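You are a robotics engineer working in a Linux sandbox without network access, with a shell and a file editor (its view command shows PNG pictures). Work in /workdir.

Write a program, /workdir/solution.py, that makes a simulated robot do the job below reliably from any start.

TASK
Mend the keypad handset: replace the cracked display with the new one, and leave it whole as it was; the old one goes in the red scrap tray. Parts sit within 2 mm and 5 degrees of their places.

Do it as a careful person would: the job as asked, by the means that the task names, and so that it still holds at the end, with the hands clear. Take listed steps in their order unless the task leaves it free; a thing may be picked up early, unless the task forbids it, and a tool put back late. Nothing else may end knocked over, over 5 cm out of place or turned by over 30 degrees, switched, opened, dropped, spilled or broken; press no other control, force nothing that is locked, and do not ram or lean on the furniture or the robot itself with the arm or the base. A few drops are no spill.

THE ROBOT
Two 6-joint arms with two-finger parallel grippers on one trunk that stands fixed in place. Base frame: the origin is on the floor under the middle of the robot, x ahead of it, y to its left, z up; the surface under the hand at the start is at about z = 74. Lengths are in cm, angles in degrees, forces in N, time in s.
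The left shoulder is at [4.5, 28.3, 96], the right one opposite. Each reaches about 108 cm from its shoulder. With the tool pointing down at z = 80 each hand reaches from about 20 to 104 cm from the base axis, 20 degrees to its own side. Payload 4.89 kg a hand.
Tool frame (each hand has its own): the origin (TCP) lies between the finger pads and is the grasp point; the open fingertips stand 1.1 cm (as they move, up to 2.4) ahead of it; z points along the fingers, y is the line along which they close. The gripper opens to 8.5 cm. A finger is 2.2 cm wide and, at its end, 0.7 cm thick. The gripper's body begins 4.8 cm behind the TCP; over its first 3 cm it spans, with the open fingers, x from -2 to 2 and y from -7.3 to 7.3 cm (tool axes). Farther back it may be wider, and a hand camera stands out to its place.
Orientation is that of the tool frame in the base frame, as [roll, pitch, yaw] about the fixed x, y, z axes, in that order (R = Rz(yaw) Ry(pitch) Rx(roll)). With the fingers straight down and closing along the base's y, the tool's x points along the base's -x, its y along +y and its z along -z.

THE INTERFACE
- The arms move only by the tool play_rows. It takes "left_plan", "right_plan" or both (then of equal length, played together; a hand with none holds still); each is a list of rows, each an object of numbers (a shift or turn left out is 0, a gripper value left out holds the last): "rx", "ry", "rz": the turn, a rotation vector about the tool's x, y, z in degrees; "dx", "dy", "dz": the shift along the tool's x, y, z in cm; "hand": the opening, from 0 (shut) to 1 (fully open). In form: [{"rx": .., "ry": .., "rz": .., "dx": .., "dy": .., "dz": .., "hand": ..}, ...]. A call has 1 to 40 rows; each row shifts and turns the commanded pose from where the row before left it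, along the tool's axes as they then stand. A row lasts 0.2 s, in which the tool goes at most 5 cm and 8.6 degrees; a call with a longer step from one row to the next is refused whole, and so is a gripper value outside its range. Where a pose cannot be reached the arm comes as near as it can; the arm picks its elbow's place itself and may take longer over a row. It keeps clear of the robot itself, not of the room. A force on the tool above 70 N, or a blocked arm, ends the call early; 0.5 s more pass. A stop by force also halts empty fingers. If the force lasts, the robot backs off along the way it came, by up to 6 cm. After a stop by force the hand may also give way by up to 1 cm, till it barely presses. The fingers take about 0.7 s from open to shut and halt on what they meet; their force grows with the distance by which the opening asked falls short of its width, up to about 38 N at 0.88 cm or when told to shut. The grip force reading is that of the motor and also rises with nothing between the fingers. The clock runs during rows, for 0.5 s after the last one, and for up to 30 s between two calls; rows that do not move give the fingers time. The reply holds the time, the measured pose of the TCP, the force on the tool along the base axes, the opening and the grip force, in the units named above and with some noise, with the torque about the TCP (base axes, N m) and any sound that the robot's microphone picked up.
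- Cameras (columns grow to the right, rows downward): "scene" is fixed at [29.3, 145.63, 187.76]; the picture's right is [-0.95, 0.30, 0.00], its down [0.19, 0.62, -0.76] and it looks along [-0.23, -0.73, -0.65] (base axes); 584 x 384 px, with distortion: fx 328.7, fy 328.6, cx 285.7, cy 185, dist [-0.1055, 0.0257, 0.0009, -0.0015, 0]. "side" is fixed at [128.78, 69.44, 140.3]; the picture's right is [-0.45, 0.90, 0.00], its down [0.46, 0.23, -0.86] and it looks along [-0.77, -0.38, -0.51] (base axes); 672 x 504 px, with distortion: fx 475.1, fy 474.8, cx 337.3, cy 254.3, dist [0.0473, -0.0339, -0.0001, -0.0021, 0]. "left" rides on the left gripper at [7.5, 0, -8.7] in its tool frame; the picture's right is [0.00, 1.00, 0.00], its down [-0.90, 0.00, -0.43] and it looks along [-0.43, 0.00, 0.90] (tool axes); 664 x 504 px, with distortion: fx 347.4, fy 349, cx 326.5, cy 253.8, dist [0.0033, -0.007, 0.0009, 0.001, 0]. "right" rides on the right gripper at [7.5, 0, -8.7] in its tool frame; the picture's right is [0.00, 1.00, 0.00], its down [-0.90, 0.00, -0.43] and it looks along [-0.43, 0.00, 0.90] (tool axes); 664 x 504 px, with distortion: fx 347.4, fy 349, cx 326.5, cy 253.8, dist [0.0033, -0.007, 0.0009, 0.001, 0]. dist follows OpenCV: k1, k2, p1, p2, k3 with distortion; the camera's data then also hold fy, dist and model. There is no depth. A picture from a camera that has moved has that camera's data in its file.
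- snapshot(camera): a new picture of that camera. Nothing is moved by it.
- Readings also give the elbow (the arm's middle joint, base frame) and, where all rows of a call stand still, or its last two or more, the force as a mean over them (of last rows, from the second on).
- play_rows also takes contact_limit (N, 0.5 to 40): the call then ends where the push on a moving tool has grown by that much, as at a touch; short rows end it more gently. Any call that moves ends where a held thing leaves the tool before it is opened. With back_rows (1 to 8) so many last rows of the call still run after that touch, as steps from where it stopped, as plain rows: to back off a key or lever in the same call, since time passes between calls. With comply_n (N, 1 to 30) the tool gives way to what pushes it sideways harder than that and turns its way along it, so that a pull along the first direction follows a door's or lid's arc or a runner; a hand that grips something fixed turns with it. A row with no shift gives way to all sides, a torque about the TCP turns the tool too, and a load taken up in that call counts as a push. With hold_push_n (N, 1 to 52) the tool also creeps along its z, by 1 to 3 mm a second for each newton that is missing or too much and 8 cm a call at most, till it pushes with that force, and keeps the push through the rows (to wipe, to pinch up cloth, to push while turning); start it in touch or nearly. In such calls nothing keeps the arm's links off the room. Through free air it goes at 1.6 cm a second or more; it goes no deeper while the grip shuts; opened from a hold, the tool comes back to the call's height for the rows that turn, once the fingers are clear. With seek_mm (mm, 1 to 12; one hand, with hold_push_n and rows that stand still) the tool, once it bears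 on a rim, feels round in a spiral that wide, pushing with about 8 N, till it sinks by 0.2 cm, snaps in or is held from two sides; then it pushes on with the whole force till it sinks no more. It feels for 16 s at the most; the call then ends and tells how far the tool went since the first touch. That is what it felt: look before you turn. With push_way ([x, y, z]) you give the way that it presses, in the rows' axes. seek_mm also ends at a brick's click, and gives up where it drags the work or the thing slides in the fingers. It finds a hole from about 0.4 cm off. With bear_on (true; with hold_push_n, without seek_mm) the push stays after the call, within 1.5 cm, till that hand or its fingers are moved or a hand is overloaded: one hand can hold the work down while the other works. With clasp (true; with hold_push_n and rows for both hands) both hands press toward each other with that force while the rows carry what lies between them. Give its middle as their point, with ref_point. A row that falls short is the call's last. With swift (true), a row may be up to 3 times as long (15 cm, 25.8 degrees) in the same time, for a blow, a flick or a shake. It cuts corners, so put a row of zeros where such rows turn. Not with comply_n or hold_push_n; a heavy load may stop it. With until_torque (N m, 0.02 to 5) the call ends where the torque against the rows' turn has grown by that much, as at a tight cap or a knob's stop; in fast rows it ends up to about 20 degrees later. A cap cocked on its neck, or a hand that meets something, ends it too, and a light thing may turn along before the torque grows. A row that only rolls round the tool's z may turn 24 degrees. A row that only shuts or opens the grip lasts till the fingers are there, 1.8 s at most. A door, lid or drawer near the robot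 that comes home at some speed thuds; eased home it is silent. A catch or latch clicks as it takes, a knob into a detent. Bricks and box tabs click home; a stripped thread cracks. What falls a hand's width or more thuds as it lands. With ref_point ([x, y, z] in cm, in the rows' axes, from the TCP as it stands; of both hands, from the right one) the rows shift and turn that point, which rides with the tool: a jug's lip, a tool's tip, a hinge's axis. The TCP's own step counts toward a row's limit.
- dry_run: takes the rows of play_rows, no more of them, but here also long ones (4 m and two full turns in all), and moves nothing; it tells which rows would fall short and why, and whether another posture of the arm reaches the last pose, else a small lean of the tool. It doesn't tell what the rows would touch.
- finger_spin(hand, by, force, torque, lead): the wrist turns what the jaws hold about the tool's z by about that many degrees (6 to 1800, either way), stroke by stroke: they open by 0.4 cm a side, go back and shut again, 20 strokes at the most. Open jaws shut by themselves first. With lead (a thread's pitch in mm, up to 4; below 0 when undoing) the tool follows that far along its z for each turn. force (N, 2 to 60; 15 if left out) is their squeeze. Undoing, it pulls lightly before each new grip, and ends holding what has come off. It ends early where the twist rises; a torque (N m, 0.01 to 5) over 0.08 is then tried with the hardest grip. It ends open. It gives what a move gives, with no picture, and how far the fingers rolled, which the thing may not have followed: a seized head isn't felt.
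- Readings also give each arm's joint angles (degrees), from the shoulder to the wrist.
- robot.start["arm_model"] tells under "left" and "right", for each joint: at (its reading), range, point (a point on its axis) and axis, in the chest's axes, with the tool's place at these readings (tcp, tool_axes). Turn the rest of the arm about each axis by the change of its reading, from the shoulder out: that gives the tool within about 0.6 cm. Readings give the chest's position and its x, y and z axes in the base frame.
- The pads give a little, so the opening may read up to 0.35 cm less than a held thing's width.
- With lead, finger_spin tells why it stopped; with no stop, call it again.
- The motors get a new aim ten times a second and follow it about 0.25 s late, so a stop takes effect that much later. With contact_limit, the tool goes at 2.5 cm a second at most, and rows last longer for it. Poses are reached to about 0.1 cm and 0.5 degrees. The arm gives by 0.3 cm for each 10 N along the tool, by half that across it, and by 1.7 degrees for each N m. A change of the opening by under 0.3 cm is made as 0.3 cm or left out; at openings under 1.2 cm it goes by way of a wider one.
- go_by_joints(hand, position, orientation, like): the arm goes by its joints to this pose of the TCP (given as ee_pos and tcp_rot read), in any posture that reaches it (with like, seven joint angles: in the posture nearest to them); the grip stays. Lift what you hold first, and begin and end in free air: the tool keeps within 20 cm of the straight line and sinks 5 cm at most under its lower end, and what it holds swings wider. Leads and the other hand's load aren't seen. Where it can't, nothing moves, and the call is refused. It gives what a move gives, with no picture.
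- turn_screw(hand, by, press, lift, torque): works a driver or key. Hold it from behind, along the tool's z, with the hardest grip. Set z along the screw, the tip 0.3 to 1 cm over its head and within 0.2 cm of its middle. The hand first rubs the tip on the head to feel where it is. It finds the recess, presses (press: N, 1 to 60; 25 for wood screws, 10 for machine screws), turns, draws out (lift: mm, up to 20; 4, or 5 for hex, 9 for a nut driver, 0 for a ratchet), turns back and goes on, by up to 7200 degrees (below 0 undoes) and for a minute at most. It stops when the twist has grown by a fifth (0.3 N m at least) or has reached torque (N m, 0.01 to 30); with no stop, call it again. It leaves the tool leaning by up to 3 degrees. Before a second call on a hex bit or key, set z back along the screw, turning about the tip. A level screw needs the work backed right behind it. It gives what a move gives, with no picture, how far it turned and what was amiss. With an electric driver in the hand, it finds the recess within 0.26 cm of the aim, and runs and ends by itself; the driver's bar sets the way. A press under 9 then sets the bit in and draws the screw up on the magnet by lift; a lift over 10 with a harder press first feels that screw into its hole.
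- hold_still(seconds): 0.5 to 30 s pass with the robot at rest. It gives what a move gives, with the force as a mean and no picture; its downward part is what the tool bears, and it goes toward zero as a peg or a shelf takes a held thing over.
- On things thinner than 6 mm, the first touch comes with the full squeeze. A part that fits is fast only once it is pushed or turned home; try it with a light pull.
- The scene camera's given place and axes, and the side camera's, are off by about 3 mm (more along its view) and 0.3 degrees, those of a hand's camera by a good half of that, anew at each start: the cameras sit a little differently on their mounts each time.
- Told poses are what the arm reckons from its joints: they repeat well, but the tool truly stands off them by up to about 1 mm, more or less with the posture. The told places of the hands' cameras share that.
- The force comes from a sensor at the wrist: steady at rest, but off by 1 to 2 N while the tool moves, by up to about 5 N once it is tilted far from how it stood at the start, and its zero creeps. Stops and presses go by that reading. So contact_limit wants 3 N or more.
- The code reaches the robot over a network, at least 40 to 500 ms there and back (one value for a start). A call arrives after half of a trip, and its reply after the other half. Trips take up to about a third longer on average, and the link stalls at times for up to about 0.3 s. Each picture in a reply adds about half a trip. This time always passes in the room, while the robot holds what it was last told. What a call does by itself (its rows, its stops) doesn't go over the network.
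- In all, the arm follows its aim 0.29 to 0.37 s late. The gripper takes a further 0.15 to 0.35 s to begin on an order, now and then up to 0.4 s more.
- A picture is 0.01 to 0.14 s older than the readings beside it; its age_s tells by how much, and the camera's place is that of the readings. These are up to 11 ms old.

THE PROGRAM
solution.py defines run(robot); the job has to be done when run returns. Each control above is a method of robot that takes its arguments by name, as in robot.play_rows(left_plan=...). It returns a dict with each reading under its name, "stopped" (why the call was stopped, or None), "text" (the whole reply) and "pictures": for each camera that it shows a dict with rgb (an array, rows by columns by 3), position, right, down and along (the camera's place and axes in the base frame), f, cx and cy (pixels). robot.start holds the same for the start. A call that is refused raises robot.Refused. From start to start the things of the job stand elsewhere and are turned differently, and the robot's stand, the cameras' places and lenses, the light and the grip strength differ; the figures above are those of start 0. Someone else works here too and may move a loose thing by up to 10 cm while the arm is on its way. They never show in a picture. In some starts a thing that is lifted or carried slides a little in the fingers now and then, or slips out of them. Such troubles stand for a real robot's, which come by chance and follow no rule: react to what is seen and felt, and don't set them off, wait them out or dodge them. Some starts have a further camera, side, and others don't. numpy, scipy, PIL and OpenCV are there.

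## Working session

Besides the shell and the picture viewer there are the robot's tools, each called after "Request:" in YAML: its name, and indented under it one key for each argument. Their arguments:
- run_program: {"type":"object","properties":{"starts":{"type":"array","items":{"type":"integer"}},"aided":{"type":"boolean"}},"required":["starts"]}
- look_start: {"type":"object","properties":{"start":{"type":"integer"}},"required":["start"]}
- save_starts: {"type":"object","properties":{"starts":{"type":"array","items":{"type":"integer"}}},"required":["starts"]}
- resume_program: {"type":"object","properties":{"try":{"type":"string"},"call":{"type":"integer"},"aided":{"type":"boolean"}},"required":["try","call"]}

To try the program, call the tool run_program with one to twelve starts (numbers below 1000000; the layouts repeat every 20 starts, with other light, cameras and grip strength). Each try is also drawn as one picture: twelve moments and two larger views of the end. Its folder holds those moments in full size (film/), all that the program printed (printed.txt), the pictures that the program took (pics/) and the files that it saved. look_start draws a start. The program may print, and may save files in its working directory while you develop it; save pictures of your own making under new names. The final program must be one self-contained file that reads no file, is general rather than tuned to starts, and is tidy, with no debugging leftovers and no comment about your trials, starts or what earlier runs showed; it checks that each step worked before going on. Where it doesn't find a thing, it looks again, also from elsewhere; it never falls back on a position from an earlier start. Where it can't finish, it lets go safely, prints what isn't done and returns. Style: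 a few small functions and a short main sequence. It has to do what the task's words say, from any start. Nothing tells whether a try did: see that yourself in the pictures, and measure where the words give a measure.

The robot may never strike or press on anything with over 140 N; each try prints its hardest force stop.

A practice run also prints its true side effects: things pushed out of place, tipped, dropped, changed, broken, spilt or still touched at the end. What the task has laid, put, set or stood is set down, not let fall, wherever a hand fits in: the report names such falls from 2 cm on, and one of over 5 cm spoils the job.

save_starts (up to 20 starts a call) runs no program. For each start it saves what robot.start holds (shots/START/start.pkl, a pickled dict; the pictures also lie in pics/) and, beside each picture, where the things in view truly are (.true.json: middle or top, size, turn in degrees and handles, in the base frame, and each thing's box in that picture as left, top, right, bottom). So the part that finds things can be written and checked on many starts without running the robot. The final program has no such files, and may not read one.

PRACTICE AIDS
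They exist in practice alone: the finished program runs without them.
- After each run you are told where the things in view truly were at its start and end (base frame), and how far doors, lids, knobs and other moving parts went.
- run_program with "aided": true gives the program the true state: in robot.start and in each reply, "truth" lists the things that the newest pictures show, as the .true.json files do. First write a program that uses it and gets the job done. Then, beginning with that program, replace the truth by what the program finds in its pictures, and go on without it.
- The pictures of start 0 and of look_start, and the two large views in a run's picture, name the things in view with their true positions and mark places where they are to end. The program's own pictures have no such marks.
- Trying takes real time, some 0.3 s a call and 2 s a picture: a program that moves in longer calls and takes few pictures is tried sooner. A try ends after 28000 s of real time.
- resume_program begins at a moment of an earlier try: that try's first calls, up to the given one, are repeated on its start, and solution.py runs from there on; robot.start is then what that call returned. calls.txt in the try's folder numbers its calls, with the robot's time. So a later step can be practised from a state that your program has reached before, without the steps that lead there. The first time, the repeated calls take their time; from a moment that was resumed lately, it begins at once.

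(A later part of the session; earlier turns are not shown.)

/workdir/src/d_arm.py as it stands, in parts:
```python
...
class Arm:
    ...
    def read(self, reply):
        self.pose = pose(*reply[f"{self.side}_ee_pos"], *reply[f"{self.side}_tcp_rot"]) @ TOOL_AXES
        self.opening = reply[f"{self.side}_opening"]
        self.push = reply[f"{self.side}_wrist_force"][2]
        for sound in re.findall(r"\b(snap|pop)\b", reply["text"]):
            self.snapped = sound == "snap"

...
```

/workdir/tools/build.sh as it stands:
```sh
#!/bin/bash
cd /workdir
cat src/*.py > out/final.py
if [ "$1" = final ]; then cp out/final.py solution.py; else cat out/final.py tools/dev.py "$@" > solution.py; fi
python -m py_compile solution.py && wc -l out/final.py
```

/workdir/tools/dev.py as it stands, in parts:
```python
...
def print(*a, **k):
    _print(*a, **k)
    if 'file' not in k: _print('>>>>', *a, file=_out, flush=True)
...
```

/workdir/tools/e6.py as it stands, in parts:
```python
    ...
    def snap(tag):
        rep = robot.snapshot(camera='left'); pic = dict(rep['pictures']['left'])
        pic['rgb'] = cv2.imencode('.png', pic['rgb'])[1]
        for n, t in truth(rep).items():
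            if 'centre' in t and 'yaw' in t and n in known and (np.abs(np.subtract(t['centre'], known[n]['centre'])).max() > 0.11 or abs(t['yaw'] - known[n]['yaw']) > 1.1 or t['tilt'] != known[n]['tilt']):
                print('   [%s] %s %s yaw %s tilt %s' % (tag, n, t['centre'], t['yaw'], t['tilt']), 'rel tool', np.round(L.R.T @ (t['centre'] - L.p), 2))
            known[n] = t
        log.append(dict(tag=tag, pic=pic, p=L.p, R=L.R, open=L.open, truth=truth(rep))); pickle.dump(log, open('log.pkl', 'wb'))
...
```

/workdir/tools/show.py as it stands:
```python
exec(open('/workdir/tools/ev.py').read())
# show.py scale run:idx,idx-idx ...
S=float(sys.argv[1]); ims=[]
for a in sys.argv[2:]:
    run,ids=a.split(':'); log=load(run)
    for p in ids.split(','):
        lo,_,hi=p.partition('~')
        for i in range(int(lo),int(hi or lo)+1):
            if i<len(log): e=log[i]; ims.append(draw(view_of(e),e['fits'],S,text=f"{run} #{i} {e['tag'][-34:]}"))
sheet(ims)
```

```bash
cd /workdir; cat > tools/drops.py <<'E'
import sys,glob,re
for r in sorted(sum((glob.glob('/workdir/runs/'+a) for a in sys.argv[1:]),[])):
    L=open(r+'/dev.txt').read().split('\n'); print('==',r[14:])
    for i,l in enumerate(L):
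        if 'DROP' in l or ('left the tool' in l and 'call' in l):
            n=next((x for x in L[i+1:] if x.startswith('#')),'')
            print(re.sub(r'\s+',' ',l.strip())[:62],'=>',re.sub(r'\s+',' ',re.sub(r' c\d+ \S+ (key mat|\w+ \w+)| err \[.*?\]','',n))[:90])
        elif l.startswith('>>>>') and 'slip' not in l and 'left the tool' not in l and 'calls' not in l: print('   ',l[:100])
E
python tools/drops.py '016*'; python tools/show.py 0.66 016_start0:29,30 016_start5:26,27 016_start1:11,12,13,77,78
```

```text
== 016_start0
DROP front cover from [ -5.3 8.02 1.77 -56.85] => #11 q 0.90/0.97 at [ -4.85 6.85 -0.9 -22.7 -9.73 -46.81] tilt 24/23 
DROP front cover from [ -6.81 9.72 1.81 -59.22] => #15 q 0.85/1.00 at [ -6.97 9.59 -2.93 -4.34 -1.62 -53.22] tilt 4/4 
DROP key mat from [ -5.28 2.72 1.2 -48.53] => #29 NONE true [ -5.45 3.11 -3.35 0. 0. -77.26] tilt 69 
    >>>> Not done: the key mat isn't to be seen.
== 016_start1
DROP front cover from [ -2.71 3.96 1.76 -57.19] => #11 q 0.95/1.00 at [ -0.64 6.75 -2.91 -10.95 0.45 -8.12] tilt 11/10 
    >>>> front cover: the fingers don't get down beside it
    >>>> front cover: the fingers don't get down beside it
DROP key mat from [ -7.27 4.98 1.22 -47.8 ] => #30 q 0.92/1.00 at [ -7.8 5.46 -2.57 -10.66 -3.28 -52.57] tilt 11/10 
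DROP inner frame from [ 2.03 7.21 1.01 74.43] => #43 q 0.97/0.99 at [ 2.19 7.45 -1.38 -15.74 10.1 68.28] tilt 18/17 
DROP inner frame from [ 2.44 8.25 0.99 76.88] => #47 q 0.99/1.00 at [ 2.78 10.1 -3.08 -1.23 2.28 67.28] tilt 3/2 
DROP cracked display from [ 1.44 -13.93 -0.68 83.03] => #59 q 1.00/0.94 at [ 1.53 -12.47 -2.14 -23.8 23.37 88.6 ] tilt 30/30 
DROP cracked display from [ 1.53 -12.45 0.12 86.89] => #63 q 1.00/0.93 at [ 1.96 -12.23 -2.19 -23.89 21.93 92.84] tilt 29/28 
DROP new display from [-4.22 -3.28 1. 23.22] => #77 NONE true [ -2.67 -6.13 -3.41 -0. -0. -162.03] tilt 174 
    >>>> Not done: the new display isn't to be seen.
== 016_start5
DROP front cover from [ -1.92 2.97 1.74 -57.06] => #11 q 0.96/1.00 at [ 0.15 7.12 -3.08 -7.99 0.24 -9.1 ] tilt 7/7 
DROP key mat from [ -5.7 3.2 1.1 -47.81] => #26 NONE true [ -5.72 3.16 -3.36 0. 0. -73.1 ] tilt 67 
    >>>> Not done: the key mat isn't to be seen.
== 016_start8
DROP front cover from [ -1.93 3.07 1.83 -56.74] => #11 q 0.93/1.00 at [ -0.34 7.32 -3.15 -8.36 0.46 -11.18] tilt 7/8 
DROP front cover from [ -2.23 9.13 1.19 -41.97] => #17 q 0.93/1.00 at [ -2.56 9.28 -3.08 -8.21 2.01 -33.69] tilt 7/8 
call 90 t124 set_aside>put_aside>carry F [0.1, 0.3, 0.4] z 81. => #29 q 1.00/1.00 at [ -2.89 -0.07 0.71 -0.74 0.12 -24.73] 
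DROP inner frame from [ 1.24 3.31 0.93 69.58] => #42 q 1.00/1.00 at [ 0.46 6.81 -1.3 -18.42 9.49 71.35] tilt 19/19 
DROP inner frame from [ 0.6 7.07 0.65 47.9 ] => #48 q 1.00/1.00 at [ 0.47 7.22 -1.51 -17.44 7.3 45.82] tilt 18/18 
DROP new display from [ 1.52 -3.52 0.89 66.2 ] => #70 q 1.00/0.96 at [ 0.22 -6.55 -3. 8.25 -6.67 95.91] tilt 10/9 
DROP new display from [ 0.65 -6.67 0.06 63.91] => #76 q 1.00/0.96 at [ 0.08 -6.53 -2.97 8.67 -6.7 96.59] tilt 10/9 
DROP inner frame from [ 3.26 8.72 0.92 69.26] => #97 q 0.82/1.00 at [ 3.16 9.55 -2.89 -5.67 -0.74 65.17] tilt 6/5 
call 360 t476 assemble>seat>carry F [0.1, 0.0, -0.1] z 78.97 o => #113 q 0.91/1.00 at [ 4.31 10.85 -3.41 -0.46 0.25 -0.39] 
DROP front cover from [ -3.26 5.1 1.85 -57.24] => #138 q 0.96/0.99 at [ -2.92 4.69 -0.38 -29.81 -10.25 -46.5 ] tilt 30/30 
DROP front cover from [ -5.9 9.09 1.86 -56.62] => #144 q 0.92/1.00 at [ -6.45 10.38 -3.49 -0.37 0.22 -46.15] 
    >>>> The handset is mended.
```

View /workdir/out/a.png

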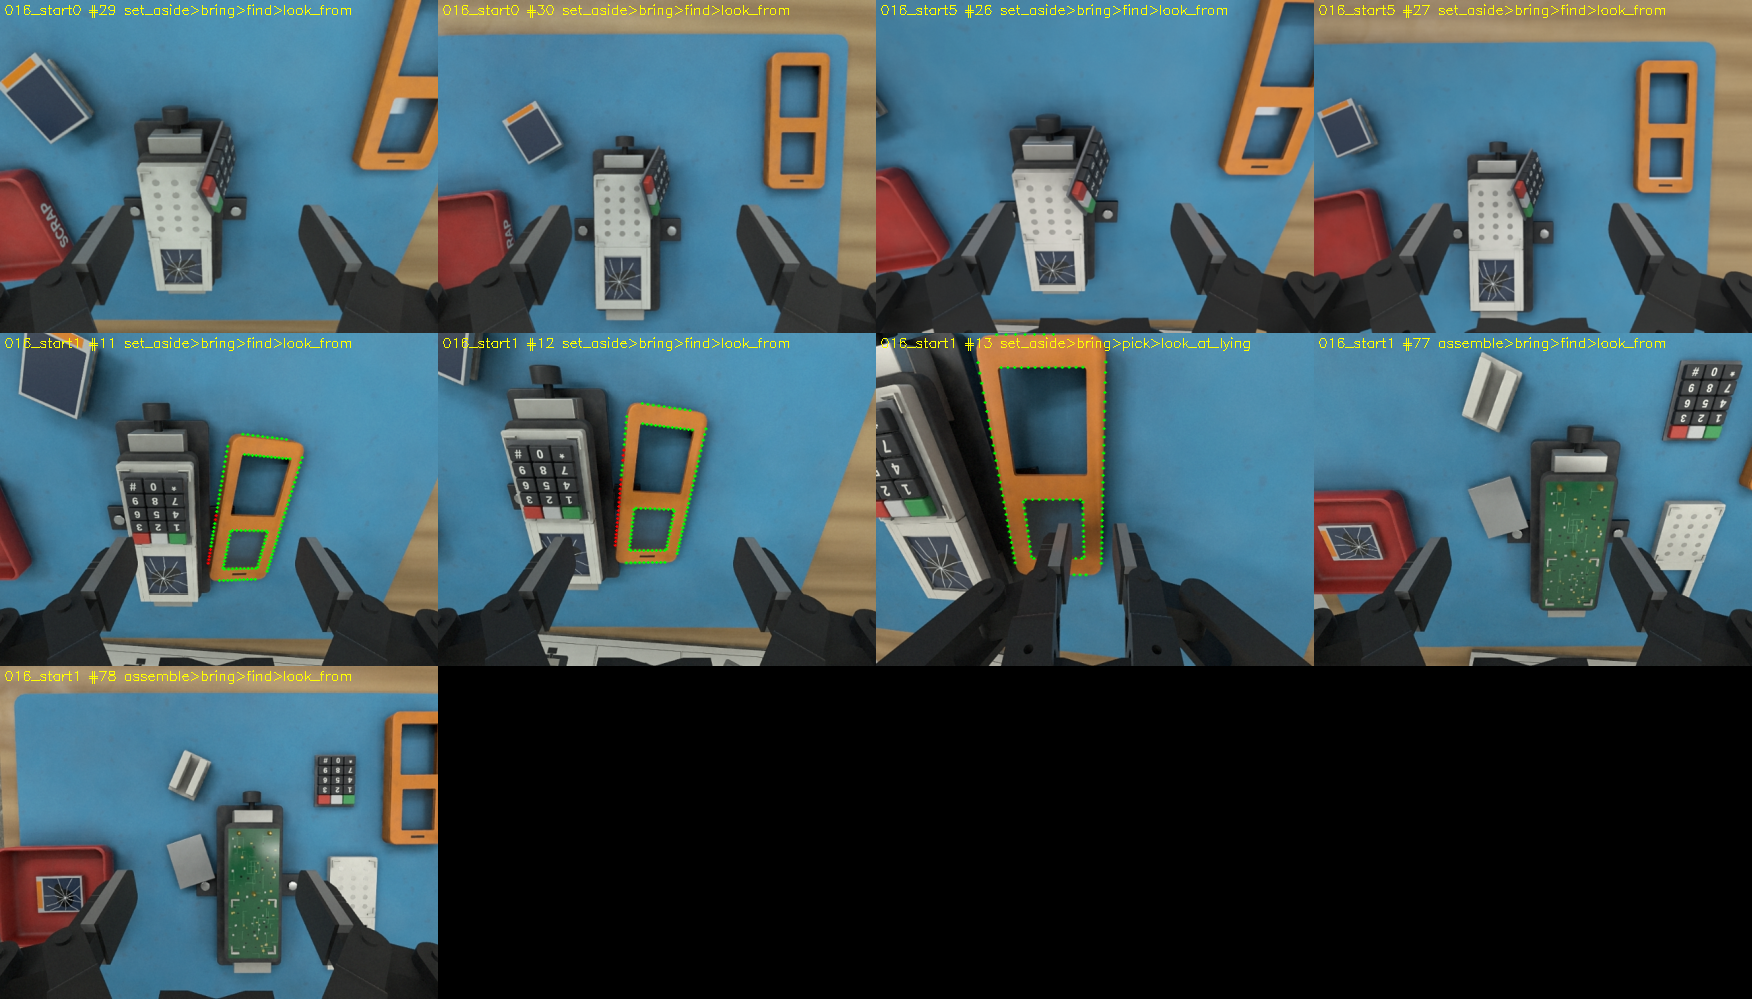

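```bash
cd /workdir; sed -n '/^#11 /,/^#24 /p' runs/016_start1/dev.txt | cut -c1-160; tools/build.sh
```

```text
#11 c34 set_aside>find front cover q 0.95/1.00 at [ -0.64   6.75  -2.91 -10.95   0.45  -8.12] err [ 0.12 -0.04  0.5  -0.11] tilt 11/10 
#12 c36 set_aside>find front cover q 0.88/1.00 at [ -0.66   6.71  -2.91 -10.9    0.42  -8.02] err [ 0.11 -0.08  0.5  -0.02] tilt 11/10 
   grip front cover [ 3.1   2.24  2.71 -0.    0.   -0.  ] 1.12 2.3 0.1s
#13 c40 set_aside>pick>lying front cover q 1.00/0.94 at [ -0.68   6.76  -2.88 -10.42   0.65  -7.82] err [ 0.09 -0.04  0.54  0.19] tilt 11/10 
   call 41 t66 set_aside>pick>steer>feel F [0.3, 0.3, 1.1] z 77.88 open 2.37 row 5 : the force on the tool changed by
#14 c42 set_aside>pick>lying front cover q 1.00/0.94 at [ -0.68   6.73  -2.88 -10.16   0.72  -7.84] err [ 0.09 -0.06  0.53  0.16] tilt 11/10 
>>>> front cover: the fingers don't get down beside it
#15 c46 set_aside>find front cover q 0.87/1.00 at [ -0.67   6.72  -2.91 -10.85   0.4   -8.04] err [ 0.09 -0.07  0.51 -0.03] tilt 11/10 
   grip front cover [  3.1    2.24   2.71   0.     0.   180.  ] 1.12 2.3 0.2s
#16 c50 set_aside>pick>lying front cover q 1.00/0.79 at [ -0.72   6.73  -2.85 -10.25   0.55  -7.79] err [ 0.05 -0.07  0.56  0.21] tilt 11/10 
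   call 51 t85 set_aside>pick>steer>feel F [0.1, 0.4, 1.0] z 77.85 open 2.31 row 5 : the force on the tool changed by
#17 c52 set_aside>pick>lying front cover q 1.00/0.79 at [ -0.75   6.72  -2.82 -10.4    0.7   -7.79] err [ 0.02 -0.08  0.59  0.21] tilt 11/10 
>>>> front cover: the fingers don't get down beside it
#18 c56 set_aside>find front cover q 0.87/1.00 at [ -0.65   6.71  -2.92 -10.93   0.43  -8.01] err [ 0.12 -0.08  0.49 -0.  ] tilt 11/10 
   grip front cover [-3.75 -0.    2.24 -0.    0.   -0.  ] 5.6 6.8 0.2s
#19 c60 set_aside>pick>lying front cover q 1.00/1.00 at [ -0.64   6.7   -2.9  -10.67   0.71  -7.85] err [ 0.13 -0.09  0.51  0.16] tilt 11/10 
#20 c62 set_aside>pick>lying front cover q 0.98/0.91 at [ -0.65   6.7   -2.93 -10.72   0.62  -7.81] err [ 0.12 -0.08  0.49  0.19] tilt 11/10 
#21 c65 set_aside>pick>held front cover q 1.00/0.90 at [ -0.63   6.68  -1.96 -10.32   0.34  -8.02] err [ 0.14 -0.11  0.46 -0.01] tilt 10/10 
   spot front cover [-11.  17.  -0.] 0.3s
#22 c68 set_aside>put_aside>carry>held front cover q 1.00/0.90 at [-10.9   16.91  -0.69   0.29   0.32   0.05] err [ 0.1  -0.02  0.12  0.08] tilt 1/0 
#23 c70 set_aside>put_aside>set_down>held front cover q 1.00/0.90 at [-11.    17.07  -2.8    0.14   0.01   0.54] err [ 0.07  0.07  0.01 -0.43] 
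#24 c72 set_aside>put_aside>set_down>held front cover q 1.00/0.90 at [-11.    17.01  -3.41   0.13  -0.04   0.01] err [0.07 0.01 0.   0.04] 
994 out/final.py
```

Request:
run_program:
  starts: [20,21,22,23,24,25,26,27,28,29]
  aided: true

```text
start 20: the program ran to its end; ended at 335 s after 239 calls; force stops 0; side effects: none; picture: runs/017_start20/film.png
truly, at the start (base frame, cm): new display middle [47.0, 4.7, 75.8], turned -105.0 degrees; inner frame middle [60.3, 4.1, 78.1], turned -135.0 degrees; key mat middle [58.3, 6.1, 78.7], turned -135.0 degrees; phone body middle [60.3, 4.0, 77.4], turned -135.0 degrees; front cover middle [60.3, 4.0, 78.2], turned -135.0 degrees; cracked display middle [62.4, 1.9, 77.9], turned -135.0 degrees; keypad scrap top [49.6, -9.1, 74.6], turned 142.0 degrees; black charger middle [78.3, 36.3, 75.0], turned -40.0 degrees; red scrap tray middle [49.6, -9.1, 75.3], turned 142.0 degrees; brown mailer right inner wall middle [87.0, 42.8, 74.1], turned to 0.0 degrees (shut 90.0, open 0.0); boxed phone middle [89.0, 25.6, 74.8], turned -47.0 degrees; display rest middle [47.0, 4.7, 74.9], turned -105.0 degrees; brown mailer right wall top middle [89.5, 45.3, 74.1], turned to 0.0 degrees (shut 90.0, open 0.0); brown mailer right front ear middle [86.9, 54.7, 74.1], turned to -0.0 degrees (shut 90.0, open 0.0); brown mailer right outer wall middle [92.0, 47.8, 74.1], turned to -0.0 degrees (shut 90.0, open 0.0); leaflet middle [87.2, -11.4, 87.3], turned -132.0 degrees
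truly, at the end (base frame, cm): new display middle [62.4, 1.9, 77.9], turned -135.0 degrees; inner frame middle [60.3, 4.0, 78.1], turned -135.0 degrees; key mat middle [58.3, 6.1, 78.7], turned -135.0 degrees; phone body middle [60.3, 4.0, 77.4], turned -135.0 degrees; front cover middle [60.3, 4.0, 78.2], turned -135.0 degrees; cracked display middle [49.2, -9.0, 74.8], turned -128.0 degrees; keypad scrap top [49.6, -9.1, 74.6], turned 142.0 degrees; display rest middle [47.0, 4.7, 74.9], turned -105.0 degrees; red scrap tray middle [49.6, -9.1, 75.3], turned 142.0 degrees; leaflet middle [87.2, -11.4, 87.3], turned -132.0 degrees; boxed phone middle [89.0, 25.6, 74.8], turned -47.0 degrees; black charger middle [78.3, 36.3, 75.0], turned -40.0 degrees
truly, parts that move: brown mailer right inner wall turns from 90 (shut) to 0 (open) degrees: 0 at the start, 0 to 0 on the way, 0 at the end; brown mailer right wall top turns from 90 (shut) to 0 (open) degrees: 0 at the start, 0 to 0 on the way, 0 at the end; brown mailer right front ear turns from 90 (shut) to 0 (open) degrees: -0 at the start, -0 to -0 on the way, -0 at the end; brown mailer right outer wall turns from 90 (shut) to 0 (open) degrees: -0 at the start, -0 to -0 on the way, -0 at the end; brown mailer right back ear turns from 90 (shut) to 0 (open) degrees: 0 at the start, 0 to 0 on the way, 0 at the end
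The handset is mended.
calls 239 pictures 84 time 334.7

start 21: the program ran to its end; ended at 359 s after 231 calls; force stops 0; side effects: none; picture: runs/017_start21/film.png
truly, at the start (base frame, cm): new display middle [44.3, 4.2, 75.8], turned -160.0 degrees; inner frame middle [56.7, 0.5, 78.1], turned -135.0 degrees; key mat middle [54.7, 2.5, 78.7], turned -135.0 degrees; phone body middle [56.8, 0.5, 77.4], turned -135.0 degrees; front cover middle [56.8, 0.5, 78.2], turned -135.0 degrees; cracked display middle [58.9, -1.6, 77.9], turned -135.0 degrees; keypad scrap top [43.3, -13.9, 74.6], turned 46.0 degrees; black charger middle [74.8, 32.8, 75.0], turned -40.0 degrees; boxed phone middle [85.4, 22.0, 74.8], turned -47.0 degrees; red scrap tray middle [43.3, -13.9, 75.3], turned 46.0 degrees; brown mailer right inner wall middle [83.5, 39.3, 74.1], turned to 0.0 degrees (shut 90.0, open 0.0); leaflet middle [83.9, -13.8, 87.3], turned -141.0 degrees; brown mailer right wall top middle [86.0, 41.7, 74.1], turned to 0.0 degrees (shut 90.0, open 0.0); display rest middle [44.3, 4.2, 74.9], turned -160.0 degrees; brown mailer right outer wall middle [88.5, 44.3, 74.1], turned to -0.0 degrees (shut 90.0, open 0.0); brown mailer right back ear middle [95.4, 39.1, 74.1], turned to 0.0 degrees (shut 90.0, open 0.0)
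truly, at the end (base frame, cm): new display middle [58.9, -1.6, 77.9], turned -135.0 degrees; inner frame middle [56.8, 0.5, 78.1], turned -135.0 degrees; key mat middle [54.7, 2.5, 78.7], turned -135.0 degrees; phone body middle [56.8, 0.5, 77.4], turned -135.0 degrees; front cover middle [56.8, 0.5, 78.2], turned -135.0 degrees; cracked display middle [43.0, -14.0, 74.8], turned -134.0 degrees; keypad scrap top [43.3, -13.9, 74.6], turned 46.0 degrees; display rest middle [44.3, 4.2, 74.9], turned -160.0 degrees; red scrap tray middle [43.3, -13.9, 75.3], turned 46.0 degrees; leaflet middle [83.9, -13.8, 87.3], turned -141.0 degrees; boxed phone middle [85.4, 22.0, 74.8], turned -47.0 degrees; black charger middle [74.8, 32.8, 75.0], turned -40.0 degrees
truly, parts that move: brown mailer right inner wall turns from 90 (shut) to 0 (open) degrees: 0 at the start, 0 to 0 on the way, 0 at the end; brown mailer right wall top turns from 90 (shut) to 0 (open) degrees: 0 at the start, 0 to 0 on the way, 0 at the end; brown mailer right outer wall turns from 90 (shut) to 0 (open) degrees: -0 at the start, -0 to -0 on the way, -0 at the end; brown mailer right back ear turns from 90 (shut) to 0 (open) degrees: 0 at the start, 0 to 0 on the way, 0 at the end; brown mailer right front ear turns from 90 (shut) to 0 (open) degrees: -0 at the start, -0 to -0 on the way, -0 at the end
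The handset is mended.
calls 231 pictures 80 time 359.3

start 22: the program ran to its end; ended at 309 s after 236 calls; force stops 0; side effects: none; picture: runs/017_start22/film.png
truly, at the start (base frame, cm): new display middle [42.8, 3.6, 75.8], turned -106.0 degrees; inner frame middle [63.8, 7.6, 78.1], turned -135.0 degrees; key mat middle [61.8, 9.6, 78.7], turned -135.0 degrees; phone body middle [63.9, 7.6, 77.4], turned -135.0 degrees; front cover middle [63.9, 7.6, 78.2], turned -135.0 degrees; cracked display middle [66.0, 5.4, 77.9], turned -135.0 degrees; keypad scrap top [60.3, -5.9, 74.6], turned -59.0 degrees; red scrap tray middle [60.3, -5.9, 75.3], turned -59.0 degrees; black charger middle [81.9, 39.9, 75.0], turned -40.0 degrees; display rest middle [42.8, 3.6, 74.9], turned -106.0 degrees; brown mailer right inner wall middle [90.5, 46.3, 74.1], turned to 0.0 degrees (shut 90.0, open 0.0); boxed phone middle [92.5, 29.1, 74.8], turned -47.0 degrees; brown mailer right wall top middle [93.0, 48.8, 74.1], turned to 0.0 degrees (shut 90.0, open 0.0); leaflet middle [88.0, -12.7, 87.3], turned -140.0 degrees; brown mailer right outer wall middle [95.6, 51.4, 74.1], turned to -0.0 degrees (shut 90.0, open 0.0); brown mailer right front ear middle [90.4, 58.2, 74.1], turned to -0.0 degrees (shut 90.0, open 0.0)
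truly, at the end (base frame, cm): new display middle [66.0, 5.5, 77.9], turned -135.0 degrees; inner frame middle [63.8, 7.6, 78.1], turned -135.0 degrees; key mat middle [61.8, 9.6, 78.7], turned -135.0 degrees; phone body middle [63.9, 7.6, 77.4], turned -135.0 degrees; front cover middle [63.9, 7.6, 78.2], turned -135.0 degrees; cracked display middle [60.3, -5.9, 74.8], turned -149.0 degrees; keypad scrap top [60.3, -5.9, 74.6], turned -59.0 degrees; red scrap tray middle [60.3, -5.9, 75.3], turned -59.0 degrees; display rest middle [42.8, 3.6, 74.9], turned -106.0 degrees; leaflet middle [88.0, -12.7, 87.3], turned -140.0 degrees; boxed phone middle [92.5, 29.1, 74.8], turned -47.0 degrees; black charger middle [81.9, 39.9, 75.0], turned -40.0 degrees
truly, parts that move: brown mailer right inner wall turns from 90 (shut) to 0 (open) degrees: 0 at the start, 0 to 0 on the way, 0 at the end; brown mailer right wall top turns from 90 (shut) to 0 (open) degrees: 0 at the start, 0 to 0 on the way, 0 at the end; brown mailer right outer wall turns from 90 (shut) to 0 (open) degrees: -0 at the start, -0 to -0 on the way, -0 at the end; brown mailer right front ear turns from 90 (shut) to 0 (open) degrees: -0 at the start, -0 to -0 on the way, -0 at the end; brown mailer right back ear turns from 90 (shut) to 0 (open) degrees: 0 at the start, 0 to 0 on the way, 0 at the end
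The handset is mended.
calls 236 pictures 82 time 309.2

start 23: the program ran to its end; ended at 357 s after 278 calls; force stops 0; side effects: none; picture: runs/017_start23/film.png
truly, at the start (base frame, cm): new display middle [50.4, 5.9, 75.8], turned -169.0 degrees; inner frame middle [63.8, 0.5, 78.1], turned -135.0 degrees; key mat middle [61.8, 2.5, 78.7], turned -135.0 degrees; phone body middle [63.9, 0.5, 77.4], turned -135.0 degrees; front cover middle [63.9, 0.5, 78.2], turned -135.0 degrees; cracked display middle [66.0, -1.6, 77.9], turned -135.0 degrees; keypad scrap top [52.0, -13.5, 74.6], turned -50.0 degrees; black charger middle [81.9, 32.8, 75.0], turned -40.0 degrees; red scrap tray middle [52.0, -13.5, 75.3], turned -50.0 degrees; brown mailer right inner wall middle [90.5, 39.3, 74.1], turned to 0.0 degrees (shut 90.0, open 0.0); boxed phone middle [92.5, 22.0, 74.8], turned -47.0 degrees; brown mailer right wall top middle [93.0, 41.7, 74.1], turned to 0.0 degrees (shut 90.0, open 0.0); brown mailer right front ear middle [90.4, 51.2, 74.1], turned to -0.0 degrees (shut 90.0, open 0.0); leaflet middle [88.4, -18.3, 87.3], turned -134.0 degrees; brown mailer right outer wall middle [95.6, 44.3, 74.1], turned to -0.0 degrees (shut 90.0, open 0.0); brown mailer right back ear middle [102.5, 39.1, 74.1], turned to 0.0 degrees (shut 90.0, open 0.0)
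truly, at the end (base frame, cm): new display middle [65.9, -1.6, 77.9], turned -135.0 degrees; inner frame middle [63.8, 0.5, 78.1], turned -135.0 degrees; key mat middle [61.8, 2.6, 78.7], turned -135.0 degrees; phone body middle [63.9, 0.5, 77.4], turned -135.0 degrees; front cover middle [63.9, 0.5, 78.2], turned -135.0 degrees; cracked display middle [51.9, -13.4, 74.8], turned -140.0 degrees; keypad scrap top [52.0, -13.5, 74.6], turned -50.0 degrees; display rest middle [50.4, 5.9, 74.9], turned -169.0 degrees; red scrap tray middle [52.0, -13.5, 75.3], turned -50.0 degrees; leaflet middle [88.4, -18.3, 87.3], turned -134.0 degrees; boxed phone middle [92.5, 22.0, 74.8], turned -47.0 degrees; black charger middle [81.9, 32.8, 75.0], turned -40.0 degrees
truly, parts that move: brown mailer right inner wall turns from 90 (shut) to 0 (open) degrees: 0 at the start, 0 to 0 on the way, 0 at the end; brown mailer right wall top turns from 90 (shut) to 0 (open) degrees: 0 at the start, 0 to 0 on the way, 0 at the end; brown mailer right front ear turns from 90 (shut) to 0 (open) degrees: -0 at the start, -0 to -0 on the way, -0 at the end; brown mailer right outer wall turns from 90 (shut) to 0 (open) degrees: -0 at the start, -0 to -0 on the way, -0 at the end; brown mailer right back ear turns from 90 (shut) to 0 (open) degrees: 0 at the start, 0 to 0 on the way, 0 at the end
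key mat: stopped in row 7 (left hand): the held thing left the tool; the commanded pose is now the measured one
The handset is mended.
calls 278 pictures 95 time 357.3

start 24: the program ran to its end; ended at 347 s after 252 calls; force stops 0; side effects: none; picture: runs/017_start24/film.png
truly, at the start (base frame, cm): new display middle [38.5, -1.9, 75.8], turned -151.0 degrees; inner frame middle [60.3, 4.1, 78.1], turned -135.0 degrees; key mat middle [58.3, 6.1, 78.7], turned -135.0 degrees; phone body middle [60.3, 4.0, 77.4], turned -135.0 degrees; front cover middle [60.3, 4.0, 78.2], turned -135.0 degrees; cracked display middle [62.4, 1.9, 77.9], turned -135.0 degrees; keypad scrap top [54.8, -5.8, 74.6], turned 179.0 degrees; black charger middle [78.3, 36.3, 75.0], turned -40.0 degrees; red scrap tray middle [54.8, -5.8, 75.3], turned 179.0 degrees; boxed phone middle [89.0, 25.6, 74.8], turned -47.0 degrees; brown mailer right inner wall middle [87.0, 42.8, 74.1], turned to 0.0 degrees (shut 90.0, open 0.0); display rest middle [38.5, -1.9, 74.9], turned -151.0 degrees; brown mailer right wall top middle [89.5, 45.3, 74.1], turned to 0.0 degrees (shut 90.0, open 0.0); brown mailer right outer wall middle [92.0, 47.8, 74.1], turned to -0.0 degrees (shut 90.0, open 0.0); brown mailer right front ear middle [86.9, 54.7, 74.1], turned to -0.0 degrees (shut 90.0, open 0.0); leaflet middle [86.2, -14.3, 87.3], turned -131.0 degrees
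truly, at the end (base frame, cm): new display middle [62.4, 1.9, 77.9], turned -135.0 degrees; inner frame middle [60.3, 4.0, 78.1], turned -135.0 degrees; key mat middle [58.3, 6.0, 78.7], turned -135.0 degrees; phone body middle [60.3, 4.0, 77.4], turned -135.0 degrees; front cover middle [60.3, 4.0, 78.2], turned -135.0 degrees; cracked display middle [54.9, -5.6, 74.8], turned 179.0 degrees; keypad scrap top [54.8, -5.8, 74.6], turned 179.0 degrees; red scrap tray middle [54.8, -5.8, 75.3], turned 179.0 degrees; display rest middle [38.5, -1.9, 74.9], turned -151.0 degrees; leaflet middle [86.2, -14.3, 87.3], turned -131.0 degrees; boxed phone middle [89.0, 25.6, 74.8], turned -47.0 degrees; black charger middle [78.3, 36.3, 75.0], turned -40.0 degrees
truly, parts that move: brown mailer right inner wall turns from 90 (shut) to 0 (open) degrees: 0 at the start, 0 to 0 on the way, 0 at the end; brown mailer right wall top turns from 90 (shut) to 0 (open) degrees: 0 at the start, 0 to 0 on the way, 0 at the end; brown mailer right outer wall turns from 90 (shut) to 0 (open) degrees: -0 at the start, -0 to -0 on the way, -0 at the end; brown mailer right front ear turns from 90 (shut) to 0 (open) degrees: -0 at the start, -0 to -0 on the way, -0 at the end; brown mailer right back ear turns from 90 (shut) to 0 (open) degrees: 0 at the start, 0 to 0 on the way, 0 at the end
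front cover: it isn't where it was
The handset is mended.
calls 252 pictures 89 time 346.8

start 25: the program ran to its end; ended at 509 s after 269 calls; force stops 0; side effects: none; picture: runs/017_start25/film.png
truly, at the start (base frame, cm): new display middle [45.3, 4.6, 75.8], turned -113.0 degrees; inner frame middle [63.8, 7.6, 78.1], turned -135.0 degrees; key mat middle [61.8, 9.6, 78.7], turned -135.0 degrees; phone body middle [63.9, 7.6, 77.4], turned -135.0 degrees; front cover middle [63.9, 7.6, 78.2], turned -135.0 degrees; cracked display middle [66.0, 5.4, 77.9], turned -135.0 degrees; keypad scrap top [52.0, -5.6, 74.6], turned 56.0 degrees; red scrap tray middle [52.0, -5.6, 75.3], turned 56.0 degrees; black charger middle [81.9, 39.9, 75.0], turned -40.0 degrees; leaflet middle [82.2, -13.0, 87.3], turned -138.0 degrees; display rest middle [45.3, 4.6, 74.9], turned -113.0 degrees; brown mailer right inner wall middle [90.5, 46.3, 74.1], turned to 0.0 degrees (shut 90.0, open 0.0); brown mailer right wall top middle [93.0, 48.8, 74.1], turned to 0.0 degrees (shut 90.0, open 0.0); brown mailer right front ear middle [90.4, 58.2, 74.1], turned to -0.0 degrees (shut 90.0, open 0.0); boxed phone middle [92.5, 29.1, 74.8], turned -47.0 degrees; brown mailer right outer wall middle [95.6, 51.4, 74.1], turned to -0.0 degrees (shut 90.0, open 0.0)
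truly, at the end (base frame, cm): new display middle [66.0, 5.4, 77.9], turned -135.0 degrees; inner frame middle [63.8, 7.6, 78.1], turned -135.0 degrees; key mat middle [61.8, 9.6, 78.7], turned -135.0 degrees; phone body middle [63.9, 7.6, 77.4], turned -135.0 degrees; front cover middle [63.9, 7.6, 78.2], turned -135.0 degrees; cracked display middle [51.6, -5.4, 74.8], turned -124.0 degrees; keypad scrap top [52.0, -5.6, 74.6], turned 56.0 degrees; red scrap tray middle [52.0, -5.6, 75.3], turned 56.0 degrees; display rest middle [45.3, 4.6, 74.9], turned -113.0 degrees; leaflet middle [82.2, -13.0, 87.3], turned -138.0 degrees; boxed phone middle [92.5, 29.1, 74.8], turned -47.0 degrees; black charger middle [81.9, 39.9, 75.0], turned -40.0 degrees
truly, parts that move: brown mailer right inner wall turns from 90 (shut) to 0 (open) degrees: 0 at the start, 0 to 0 on the way, 0 at the end; brown mailer right wall top turns from 90 (shut) to 0 (open) degrees: 0 at the start, 0 to 0 on the way, 0 at the end; brown mailer right front ear turns from 90 (shut) to 0 (open) degrees: -0 at the start, -0 to -0 on the way, -0 at the end; brown mailer right outer wall turns from 90 (shut) to 0 (open) degrees: -0 at the start, -0 to -0 on the way, -0 at the end; brown mailer right back ear turns from 90 (shut) to 0 (open) degrees: 0 at the start, 0 to 0 on the way, 0 at the end
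inner frame: stopped in row 28 (left hand): the held thing left the tool; the commanded pose is now the measured one
The handset is mended.
calls 269 pictures 92 time 508.7

start 26: the program ran to its end; ended at 334 s after 236 calls; force stops 0; side effects: none; picture: runs/017_start26/film.png
truly, at the start (base frame, cm): new display middle [47.2, 4.3, 75.8], turned -141.0 degrees; inner frame middle [60.3, -3.0, 78.1], turned -135.0 degrees; key mat middle [58.3, -1.0, 78.7], turned -135.0 degrees; phone body middle [60.3, -3.1, 77.4], turned -135.0 degrees; front cover middle [60.3, -3.1, 78.2], turned -135.0 degrees; cracked display middle [62.4, -5.2, 77.9], turned -135.0 degrees; keypad scrap top [51.8, -18.6, 74.6], turned -135.0 degrees; red scrap tray middle [51.8, -18.6, 75.3], turned -135.0 degrees; leaflet middle [82.3, -24.1, 87.3], turned -136.0 degrees; black charger middle [78.3, 29.3, 75.0], turned -40.0 degrees; display rest middle [47.2, 4.3, 74.9], turned -141.0 degrees; boxed phone middle [89.0, 18.5, 74.8], turned -47.0 degrees; brown mailer right inner wall middle [87.0, 35.7, 74.1], turned to 0.0 degrees (shut 90.0, open 0.0); brown mailer right wall top middle [89.5, 38.2, 74.1], turned to 0.0 degrees (shut 90.0, open 0.0)
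truly, at the end (base frame, cm): new display middle [62.4, -5.2, 77.9], turned -135.0 degrees; inner frame middle [60.3, -3.0, 78.1], turned -135.0 degrees; key mat middle [58.3, -1.0, 78.7], turned -135.0 degrees; phone body middle [60.3, -3.1, 77.4], turned -135.0 degrees; front cover middle [60.3, -3.1, 78.2], turned -135.0 degrees; cracked display middle [51.8, -18.5, 74.8], turned -135.0 degrees; keypad scrap top [51.8, -18.6, 74.6], turned -135.0 degrees; display rest middle [47.2, 4.3, 74.9], turned -141.0 degrees; red scrap tray middle [51.8, -18.6, 75.3], turned -135.0 degrees; leaflet middle [82.3, -24.1, 87.3], turned -136.0 degrees; boxed phone middle [89.0, 18.5, 74.8], turned -47.0 degrees; black charger middle [78.3, 29.3, 75.0], turned -40.0 degrees
truly, parts that move: brown mailer right inner wall turns from 90 (shut) to 0 (open) degrees: 0 at the start, 0 to 0 on the way, 0 at the end; brown mailer right wall top turns from 90 (shut) to 0 (open) degrees: 0 at the start, 0 to 0 on the way, 0 at the end; brown mailer right outer wall turns from 90 (shut) to 0 (open) degrees: -0 at the start, -0 to -0 on the way, -0 at the end; brown mailer right front ear turns from 90 (shut) to 0 (open) degrees: -0 at the start, -0 to -0 on the way, -0 at the end; brown mailer right back ear turns from 90 (shut) to 0 (open) degrees: 0 at the start, 0 to 0 on the way, 0 at the end
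The handset is mended.
calls 236 pictures 82 time 333.7

start 27: the program ran to its end; ended at 358 s after 221 calls; force stops 0; side effects: none; picture: runs/017_start27/film.png
truly, at the start (base frame, cm): new display middle [33.6, -8.2, 75.8], turned -67.0 degrees; inner frame middle [44.7, 10.5, 78.1], turned -90.0 degrees; key mat middle [41.9, 10.5, 78.7], turned -90.0 degrees; phone body middle [44.8, 10.5, 77.4], turned -90.0 degrees; front cover middle [44.8, 10.5, 78.2], turned -90.0 degrees; cracked display middle [47.8, 10.5, 77.9], turned -90.0 degrees; keypad scrap top [52.1, 0.6, 74.6], turned -18.0 degrees; boxed phone middle [49.8, 46.0, 74.8], turned -2.0 degrees; black charger middle [34.7, 46.1, 75.0], turned 5.0 degrees; red scrap tray middle [52.1, 0.6, 75.3], turned -18.0 degrees; brown mailer right inner wall middle [36.3, 56.8, 74.1], turned to 0.0 degrees (shut 90.0, open 0.0); brown mailer right wall top middle [36.3, 60.3, 74.1], turned to 0.0 degrees (shut 90.0, open 0.0); leaflet middle [75.1, 7.8, 87.3], turned -96.0 degrees; display rest middle [33.6, -8.2, 74.9], turned -67.0 degrees; brown mailer right back ear middle [44.8, 65.1, 74.1], turned to 0.0 degrees (shut 90.0, open 0.0); brown mailer right lid wing middle [53.4, 65.9, 74.1], turned to 0.0 degrees (shut 90.0, open 0.0)
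truly, at the end (base frame, cm): new display middle [47.8, 10.5, 77.9], turned -90.0 degrees; inner frame middle [44.8, 10.5, 78.1], turned -90.0 degrees; key mat middle [41.9, 10.5, 78.7], turned -90.0 degrees; phone body middle [44.8, 10.5, 77.4], turned -90.0 degrees; front cover middle [44.8, 10.5, 78.2], turned -90.0 degrees; cracked display middle [52.0, 0.4, 74.8], turned -109.0 degrees; keypad scrap top [52.1, 0.6, 74.6], turned -18.0 degrees; red scrap tray middle [52.1, 0.6, 75.3], turned -18.0 degrees; display rest middle [33.6, -8.2, 74.9], turned -67.0 degrees; leaflet middle [75.1, 7.8, 87.3], turned -96.0 degrees; boxed phone middle [49.8, 46.0, 74.8], turned -2.0 degrees; black charger middle [34.7, 46.1, 75.0], turned 5.0 degrees
truly, parts that move: brown mailer right inner wall turns from 90 (shut) to 0 (open) degrees: 0 at the start, 0 to 0 on the way, 0 at the end; brown mailer right wall top turns from 90 (shut) to 0 (open) degrees: 0 at the start, 0 to 0 on the way, 0 at the end; brown mailer right back ear turns from 90 (shut) to 0 (open) degrees: 0 at the start, 0 to 0 on the way, 0 at the end; brown mailer right lid wing turns from 90 (shut) to 0 (open) degrees: 0 at the start, 0 to 0 on the way, 0 at the end; brown mailer right outer wall turns from 90 (shut) to 0 (open) degrees: -0 at the start, -0 to -0 on the way, -0 at the end; brown mailer right front ear turns from 90 (shut) to 0 (open) degrees: -0 at the start, -0 to -0 on the way, -0 at the end
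cracked display: stopped in row 4 (left hand): the held thing left the tool; the commanded pose is now the measured one
The handset is mended.
calls 221 pictures 75 time 357.8

start 28: the program ran to its end; ended at 378 s after 298 calls; force stops 0; side effects: none; picture: runs/017_start28/film.png
truly, at the start (base frame, cm): new display middle [52.0, 2.3, 75.8], turned -127.0 degrees; inner frame middle [67.4, 11.1, 78.1], turned -135.0 degrees; key mat middle [65.3, 13.1, 78.7], turned -135.0 degrees; phone body middle [67.4, 11.1, 77.4], turned -135.0 degrees; front cover middle [67.4, 11.1, 78.2], turned -135.0 degrees; cracked display middle [69.5, 9.0, 77.9], turned -135.0 degrees; keypad scrap top [65.5, -1.1, 74.6], turned 38.0 degrees; red scrap tray middle [65.5, -1.1, 75.3], turned 38.0 degrees; leaflet middle [87.9, -9.8, 87.3], turned -129.0 degrees; display rest middle [52.0, 2.3, 74.9], turned -127.0 degrees; black charger middle [85.4, 43.4, 75.0], turned -40.0 degrees
truly, at the end (base frame, cm): new display middle [69.5, 9.0, 77.9], turned -135.0 degrees; inner frame middle [67.4, 11.1, 78.1], turned -135.0 degrees; key mat middle [65.4, 13.2, 78.7], turned -135.0 degrees; phone body middle [67.4, 11.1, 77.4], turned -135.0 degrees; front cover middle [67.4, 11.1, 78.2], turned -135.0 degrees; cracked display middle [65.6, -1.1, 74.8], turned -142.0 degrees; keypad scrap top [65.5, -1.1, 74.6], turned 38.0 degrees; red scrap tray middle [65.5, -1.1, 75.3], turned 38.0 degrees; display rest middle [52.0, 2.3, 74.9], turned -127.0 degrees; leaflet middle [87.9, -9.8, 87.3], turned -129.0 degrees; boxed phone middle [96.0, 32.6, 74.8], turned -47.0 degrees; black charger middle [85.4, 43.4, 75.0], turned -40.0 degrees
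truly, parts that move: brown mailer right inner wall turns from 90 (shut) to 0 (open) degrees: 0 at the start, 0 to 0 on the way, 0 at the end; brown mailer right wall top turns from 90 (shut) to 0 (open) degrees: 0 at the start, 0 to 0 on the way, 0 at the end; brown mailer right outer wall turns from 90 (shut) to 0 (open) degrees: -0 at the start, -0 to -0 on the way, -0 at the end; brown mailer right front ear turns from 90 (shut) to 0 (open) degrees: -0 at the start, -0 to -0 on the way, -0 at the end; brown mailer right back ear turns from 90 (shut) to 0 (open) degrees: 0 at the start, 0 to 0 on the way, 0 at the end; brown mailer right lid wing turns from 90 (shut) to 0 (open) degrees: 0 at the start, 0 to 0 on the way, 0 at the end
inner frame: it isn't where it was
key mat: stopped in row 17 (left hand): the held thing left the tool; the commanded pose is now the measured one
The handset is mended.
calls 298 pictures 105 time 378.4

start 29: the program ran to its end; ended at 422 s after 262 calls; force stops 0; side effects: none; picture: runs/017_start29/film.png
truly, at the start (base frame, cm): new display middle [43.8, 0.5, 75.8], turned -149.0 degrees; inner frame middle [60.3, 4.1, 78.1], turned -135.0 degrees; key mat middle [58.3, 6.1, 78.7], turned -135.0 degrees; phone body middle [60.3, 4.0, 77.4], turned -135.0 degrees; front cover middle [60.3, 4.0, 78.2], turned -135.0 degrees; cracked display middle [62.4, 1.9, 77.9], turned -135.0 degrees; keypad scrap top [52.8, -8.1, 74.6], turned -21.0 degrees; leaflet middle [81.6, -18.9, 87.3], turned -137.0 degrees; red scrap tray middle [52.8, -8.1, 75.3], turned -21.0 degrees; display rest middle [43.8, 0.5, 74.9], turned -149.0 degrees; black charger middle [78.3, 36.3, 75.0], turned -40.0 degrees
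truly, at the end (base frame, cm): new display middle [62.5, 1.9, 77.9], turned -135.0 degrees; inner frame middle [60.3, 4.0, 78.1], turned -135.0 degrees; key mat middle [58.2, 6.0, 78.7], turned -135.0 degrees; phone body middle [60.3, 4.0, 77.4], turned -135.0 degrees; front cover middle [60.3, 4.0, 78.2], turned -135.0 degrees; cracked display middle [52.7, -8.0, 74.8], turned -111.0 degrees; keypad scrap top [52.8, -8.1, 74.6], turned -21.0 degrees; red scrap tray middle [52.8, -8.1, 75.3], turned -21.0 degrees; display rest middle [43.8, 0.5, 74.9], turned -149.0 degrees; leaflet middle [81.6, -18.9, 87.3], turned -137.0 degrees; boxed phone middle [89.0, 25.6, 74.8], turned -47.0 degrees; black charger middle [78.3, 36.3, 75.0], turned -40.0 degrees
truly, parts that move: brown mailer right inner wall turns from 90 (shut) to 0 (open) degrees: 0 at the start, 0 to 0 on the way, 0 at the end; brown mailer right wall top turns from 90 (shut) to 0 (open) degrees: 0 at the start, 0 to 0 on the way, 0 at the end; brown mailer right outer wall turns from 90 (shut) to 0 (open) degrees: -0 at the start, -0 to -0 on the way, -0 at the end; brown mailer right front ear turns from 90 (shut) to 0 (open) degrees: -0 at the start, -0 to -0 on the way, -0 at the end; brown mailer right back ear turns from 90 (shut) to 0 (open) degrees: 0 at the start, 0 to 0 on the way, 0 at the end
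cracked display: stopped in row 6 (left hand): the held thing left the tool; the commanded pose is now the measured one
key mat: it isn't where it was
The handset is mended.
calls 262 pictures 90 time 421.8
```

```bash
cd /workdir; python tools/drops.py '017*' | grep -v mended; cat > tools/stats.py <<'E'
import sys,glob,re,numpy as np,collections
np.set_printoptions(precision=2,suppress=True,linewidth=170)
Q=collections.defaultdict(list); S=collections.defaultdict(list); snap=[]
for r in sorted(sum((glob.glob('/workdir/runs/'+a) for a in sys.argv[1:]),[])):
    for l in open(r+'/dev.txt'):
        m=re.match(r'#(\S+) c\d+ (\S+) (key mat|\w+ \w+) q (\S+)/(\S+) (seat|at) \[(.*?)\]( err \[(.*?)\])?( tilt (\d+))?',l)
        if 'NONE' in l and 'lying' not in l: print(r[14:],l[:130].strip())
        if 'heard: snap' in l: snap.append(float(re.search(r'F \[.*, (\S+)\]',l).group(1)))
        elif 'heard' in l and 'pop' not in l: print(r[14:],l[:150].strip())
        if not m or m[1]=='-1': continue
        e=np.array(m[9].split(),float) if m[9] else np.zeros(4)
        if m[11] and int(m[11])>1: e[2]=0
        Q[m[3],m[2].split('>')[-1]].append([float(m[4])*float(m[5])**(1/3),*abs(e[:3]),abs((e[3]+45)%90-45)])
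        if m[2]=='assemble>find' and m[6]=='seat': S[m[3]].append(np.array(m[7].split(),float))
for k,v in sorted(Q.items()): v=np.array(v); print(k,len(v),'qmin %.2f'%v[:,0].min(),'errmax',v[:,1:].max(0))
for k,v in S.items(): v=np.array(v); v=v[np.abs(v[:,:2]).max(1)<.3]; print(k,len(v),'mean',v.mean(0),'max',np.abs(v).max(0))
print('snap',np.sort(snap))
E
python tools/stats.py '017*' '013*' '012*'
```

```text
== 017_start20
== 017_start21
== 017_start22
== 017_start23
call 183 t240 assemble>seat>carry F [-0.6, 0.1, -0.2] z 79.41  => #66 q 1.00/1.00 at [-10.7 9.8 -3.33 -1.26 0.08 -30.9 ] 
== 017_start24
    >>>> front cover: it isn't where it was
== 017_start25
call 152 t295 assemble>seat>carry F [0.2, -0.2, 3.4] z 80.97 o => #55 q 0.91/0.99 at [-1.9 0.21 0.34 -1.76 -4.02 63.91] tilt 4/4 
== 017_start26
== 017_start27
call 99 t170 throw_out>scrap>set_down>steer>feel F [0.2, 0.6,  => #37 q 1.00/0.94 at [ 7.26 -10.07 -3.05 -0.41 0.04 -19.06] 
== 017_start28
    >>>> inner frame: it isn't where it was
call 203 t264 assemble>seat>carry F [0.8, 0.4, -0.1] z 81.54 o => #74 q 0.82/1.00 at [ -4.82 1.66 0.93 -0.16 3.41 -51.61] tilt 3/3 
== 017_start29
call 97 t164 throw_out>pick F [0.5, -0.3, -0.5] z 80.93 open 3 => #35 q 1.00/0.93 seat [-0.07 -0.01 0.04 -0.26 -0.13 -0.22] 
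    >>>> key mat: it isn't where it was
('cracked display', 'find') 37 qmin 0.96 errmax [0.16 0.18 0.13 0.4 ]
('cracked display', 'held') 70 qmin 0.92 errmax [0.14 0.2  0.17 0.57]
('cracked display', 'lying') 44 qmin 0.96 errmax [0.16 0.1  0.11 0.31]
('front cover', 'find') 95 qmin 0.93 errmax [0.2  0.19 0.13 0.41]
('front cover', 'held') 182 qmin 0.96 errmax [0.16 0.12 0.18 0.57]
('front cover', 'lying') 77 qmin 0.95 errmax [0.18 0.14 0.1  0.31]
('inner frame', 'find') 99 qmin 0.80 errmax [0.3  0.14 0.43 0.74]
('inner frame', 'held') 197 qmin 0.93 errmax [0.15 0.13 0.18 0.57]
('inner frame', 'lying') 91 qmin 0.88 errmax [0.19 0.12 0.12 0.57]
('key mat', 'find') 90 qmin 0.82 errmax [0.15 0.16 0.16 0.69]
('key mat', 'held') 186 qmin 0.83 errmax [0.2  0.12 0.12 0.7 ]
('key mat', 'lying') 92 qmin 0.85 errmax [0.15 0.11 0.1  0.67]
('new display', 'find') 66 qmin 0.97 errmax [0.17 0.14 0.12 0.79]
('new display', 'held') 124 qmin 0.94 errmax [0.2  0.15 0.18 0.6 ]
('new display', 'lying') 41 qmin 0.97 errmax [0.17 0.14 0.11 0.66]
('scrap tray', 'find') 19 qmin 0.69 errmax [0.24 0.36 1.35 0.52]
('scrap tray', 'tray_stays') 35 qmin 0.71 errmax [0.18 0.16 0.22 0.57]
new display 24 mean [ 0.01 -0.01  0.   -0.08 -0.03  0.  ] max [0.07 0.04 0.09 0.64 0.45 0.33]
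inner frame 22 mean [-0.02 -0.    0.02 -0.01  0.    0.01] max [0.06 0.04 0.06 0.45 0.55 0.44]
key mat 19 mean [-0.02 -0.01 -0.02  0.06 -0.1   0.01] max [0.1  0.08 0.08 0.42 0.47 0.43]
front cover 18 mean [ 0.    0.    0.   -0.05 -0.03 -0.06] max [0.04 0.04 0.07 0.38 0.29 0.43]
snap [13.  14.4 14.6 16.2 16.4 17.4 17.8 18.7 18.9 19.2 19.2 19.4 19.9 20.8 20.8 21.  21.9 24.6]
```

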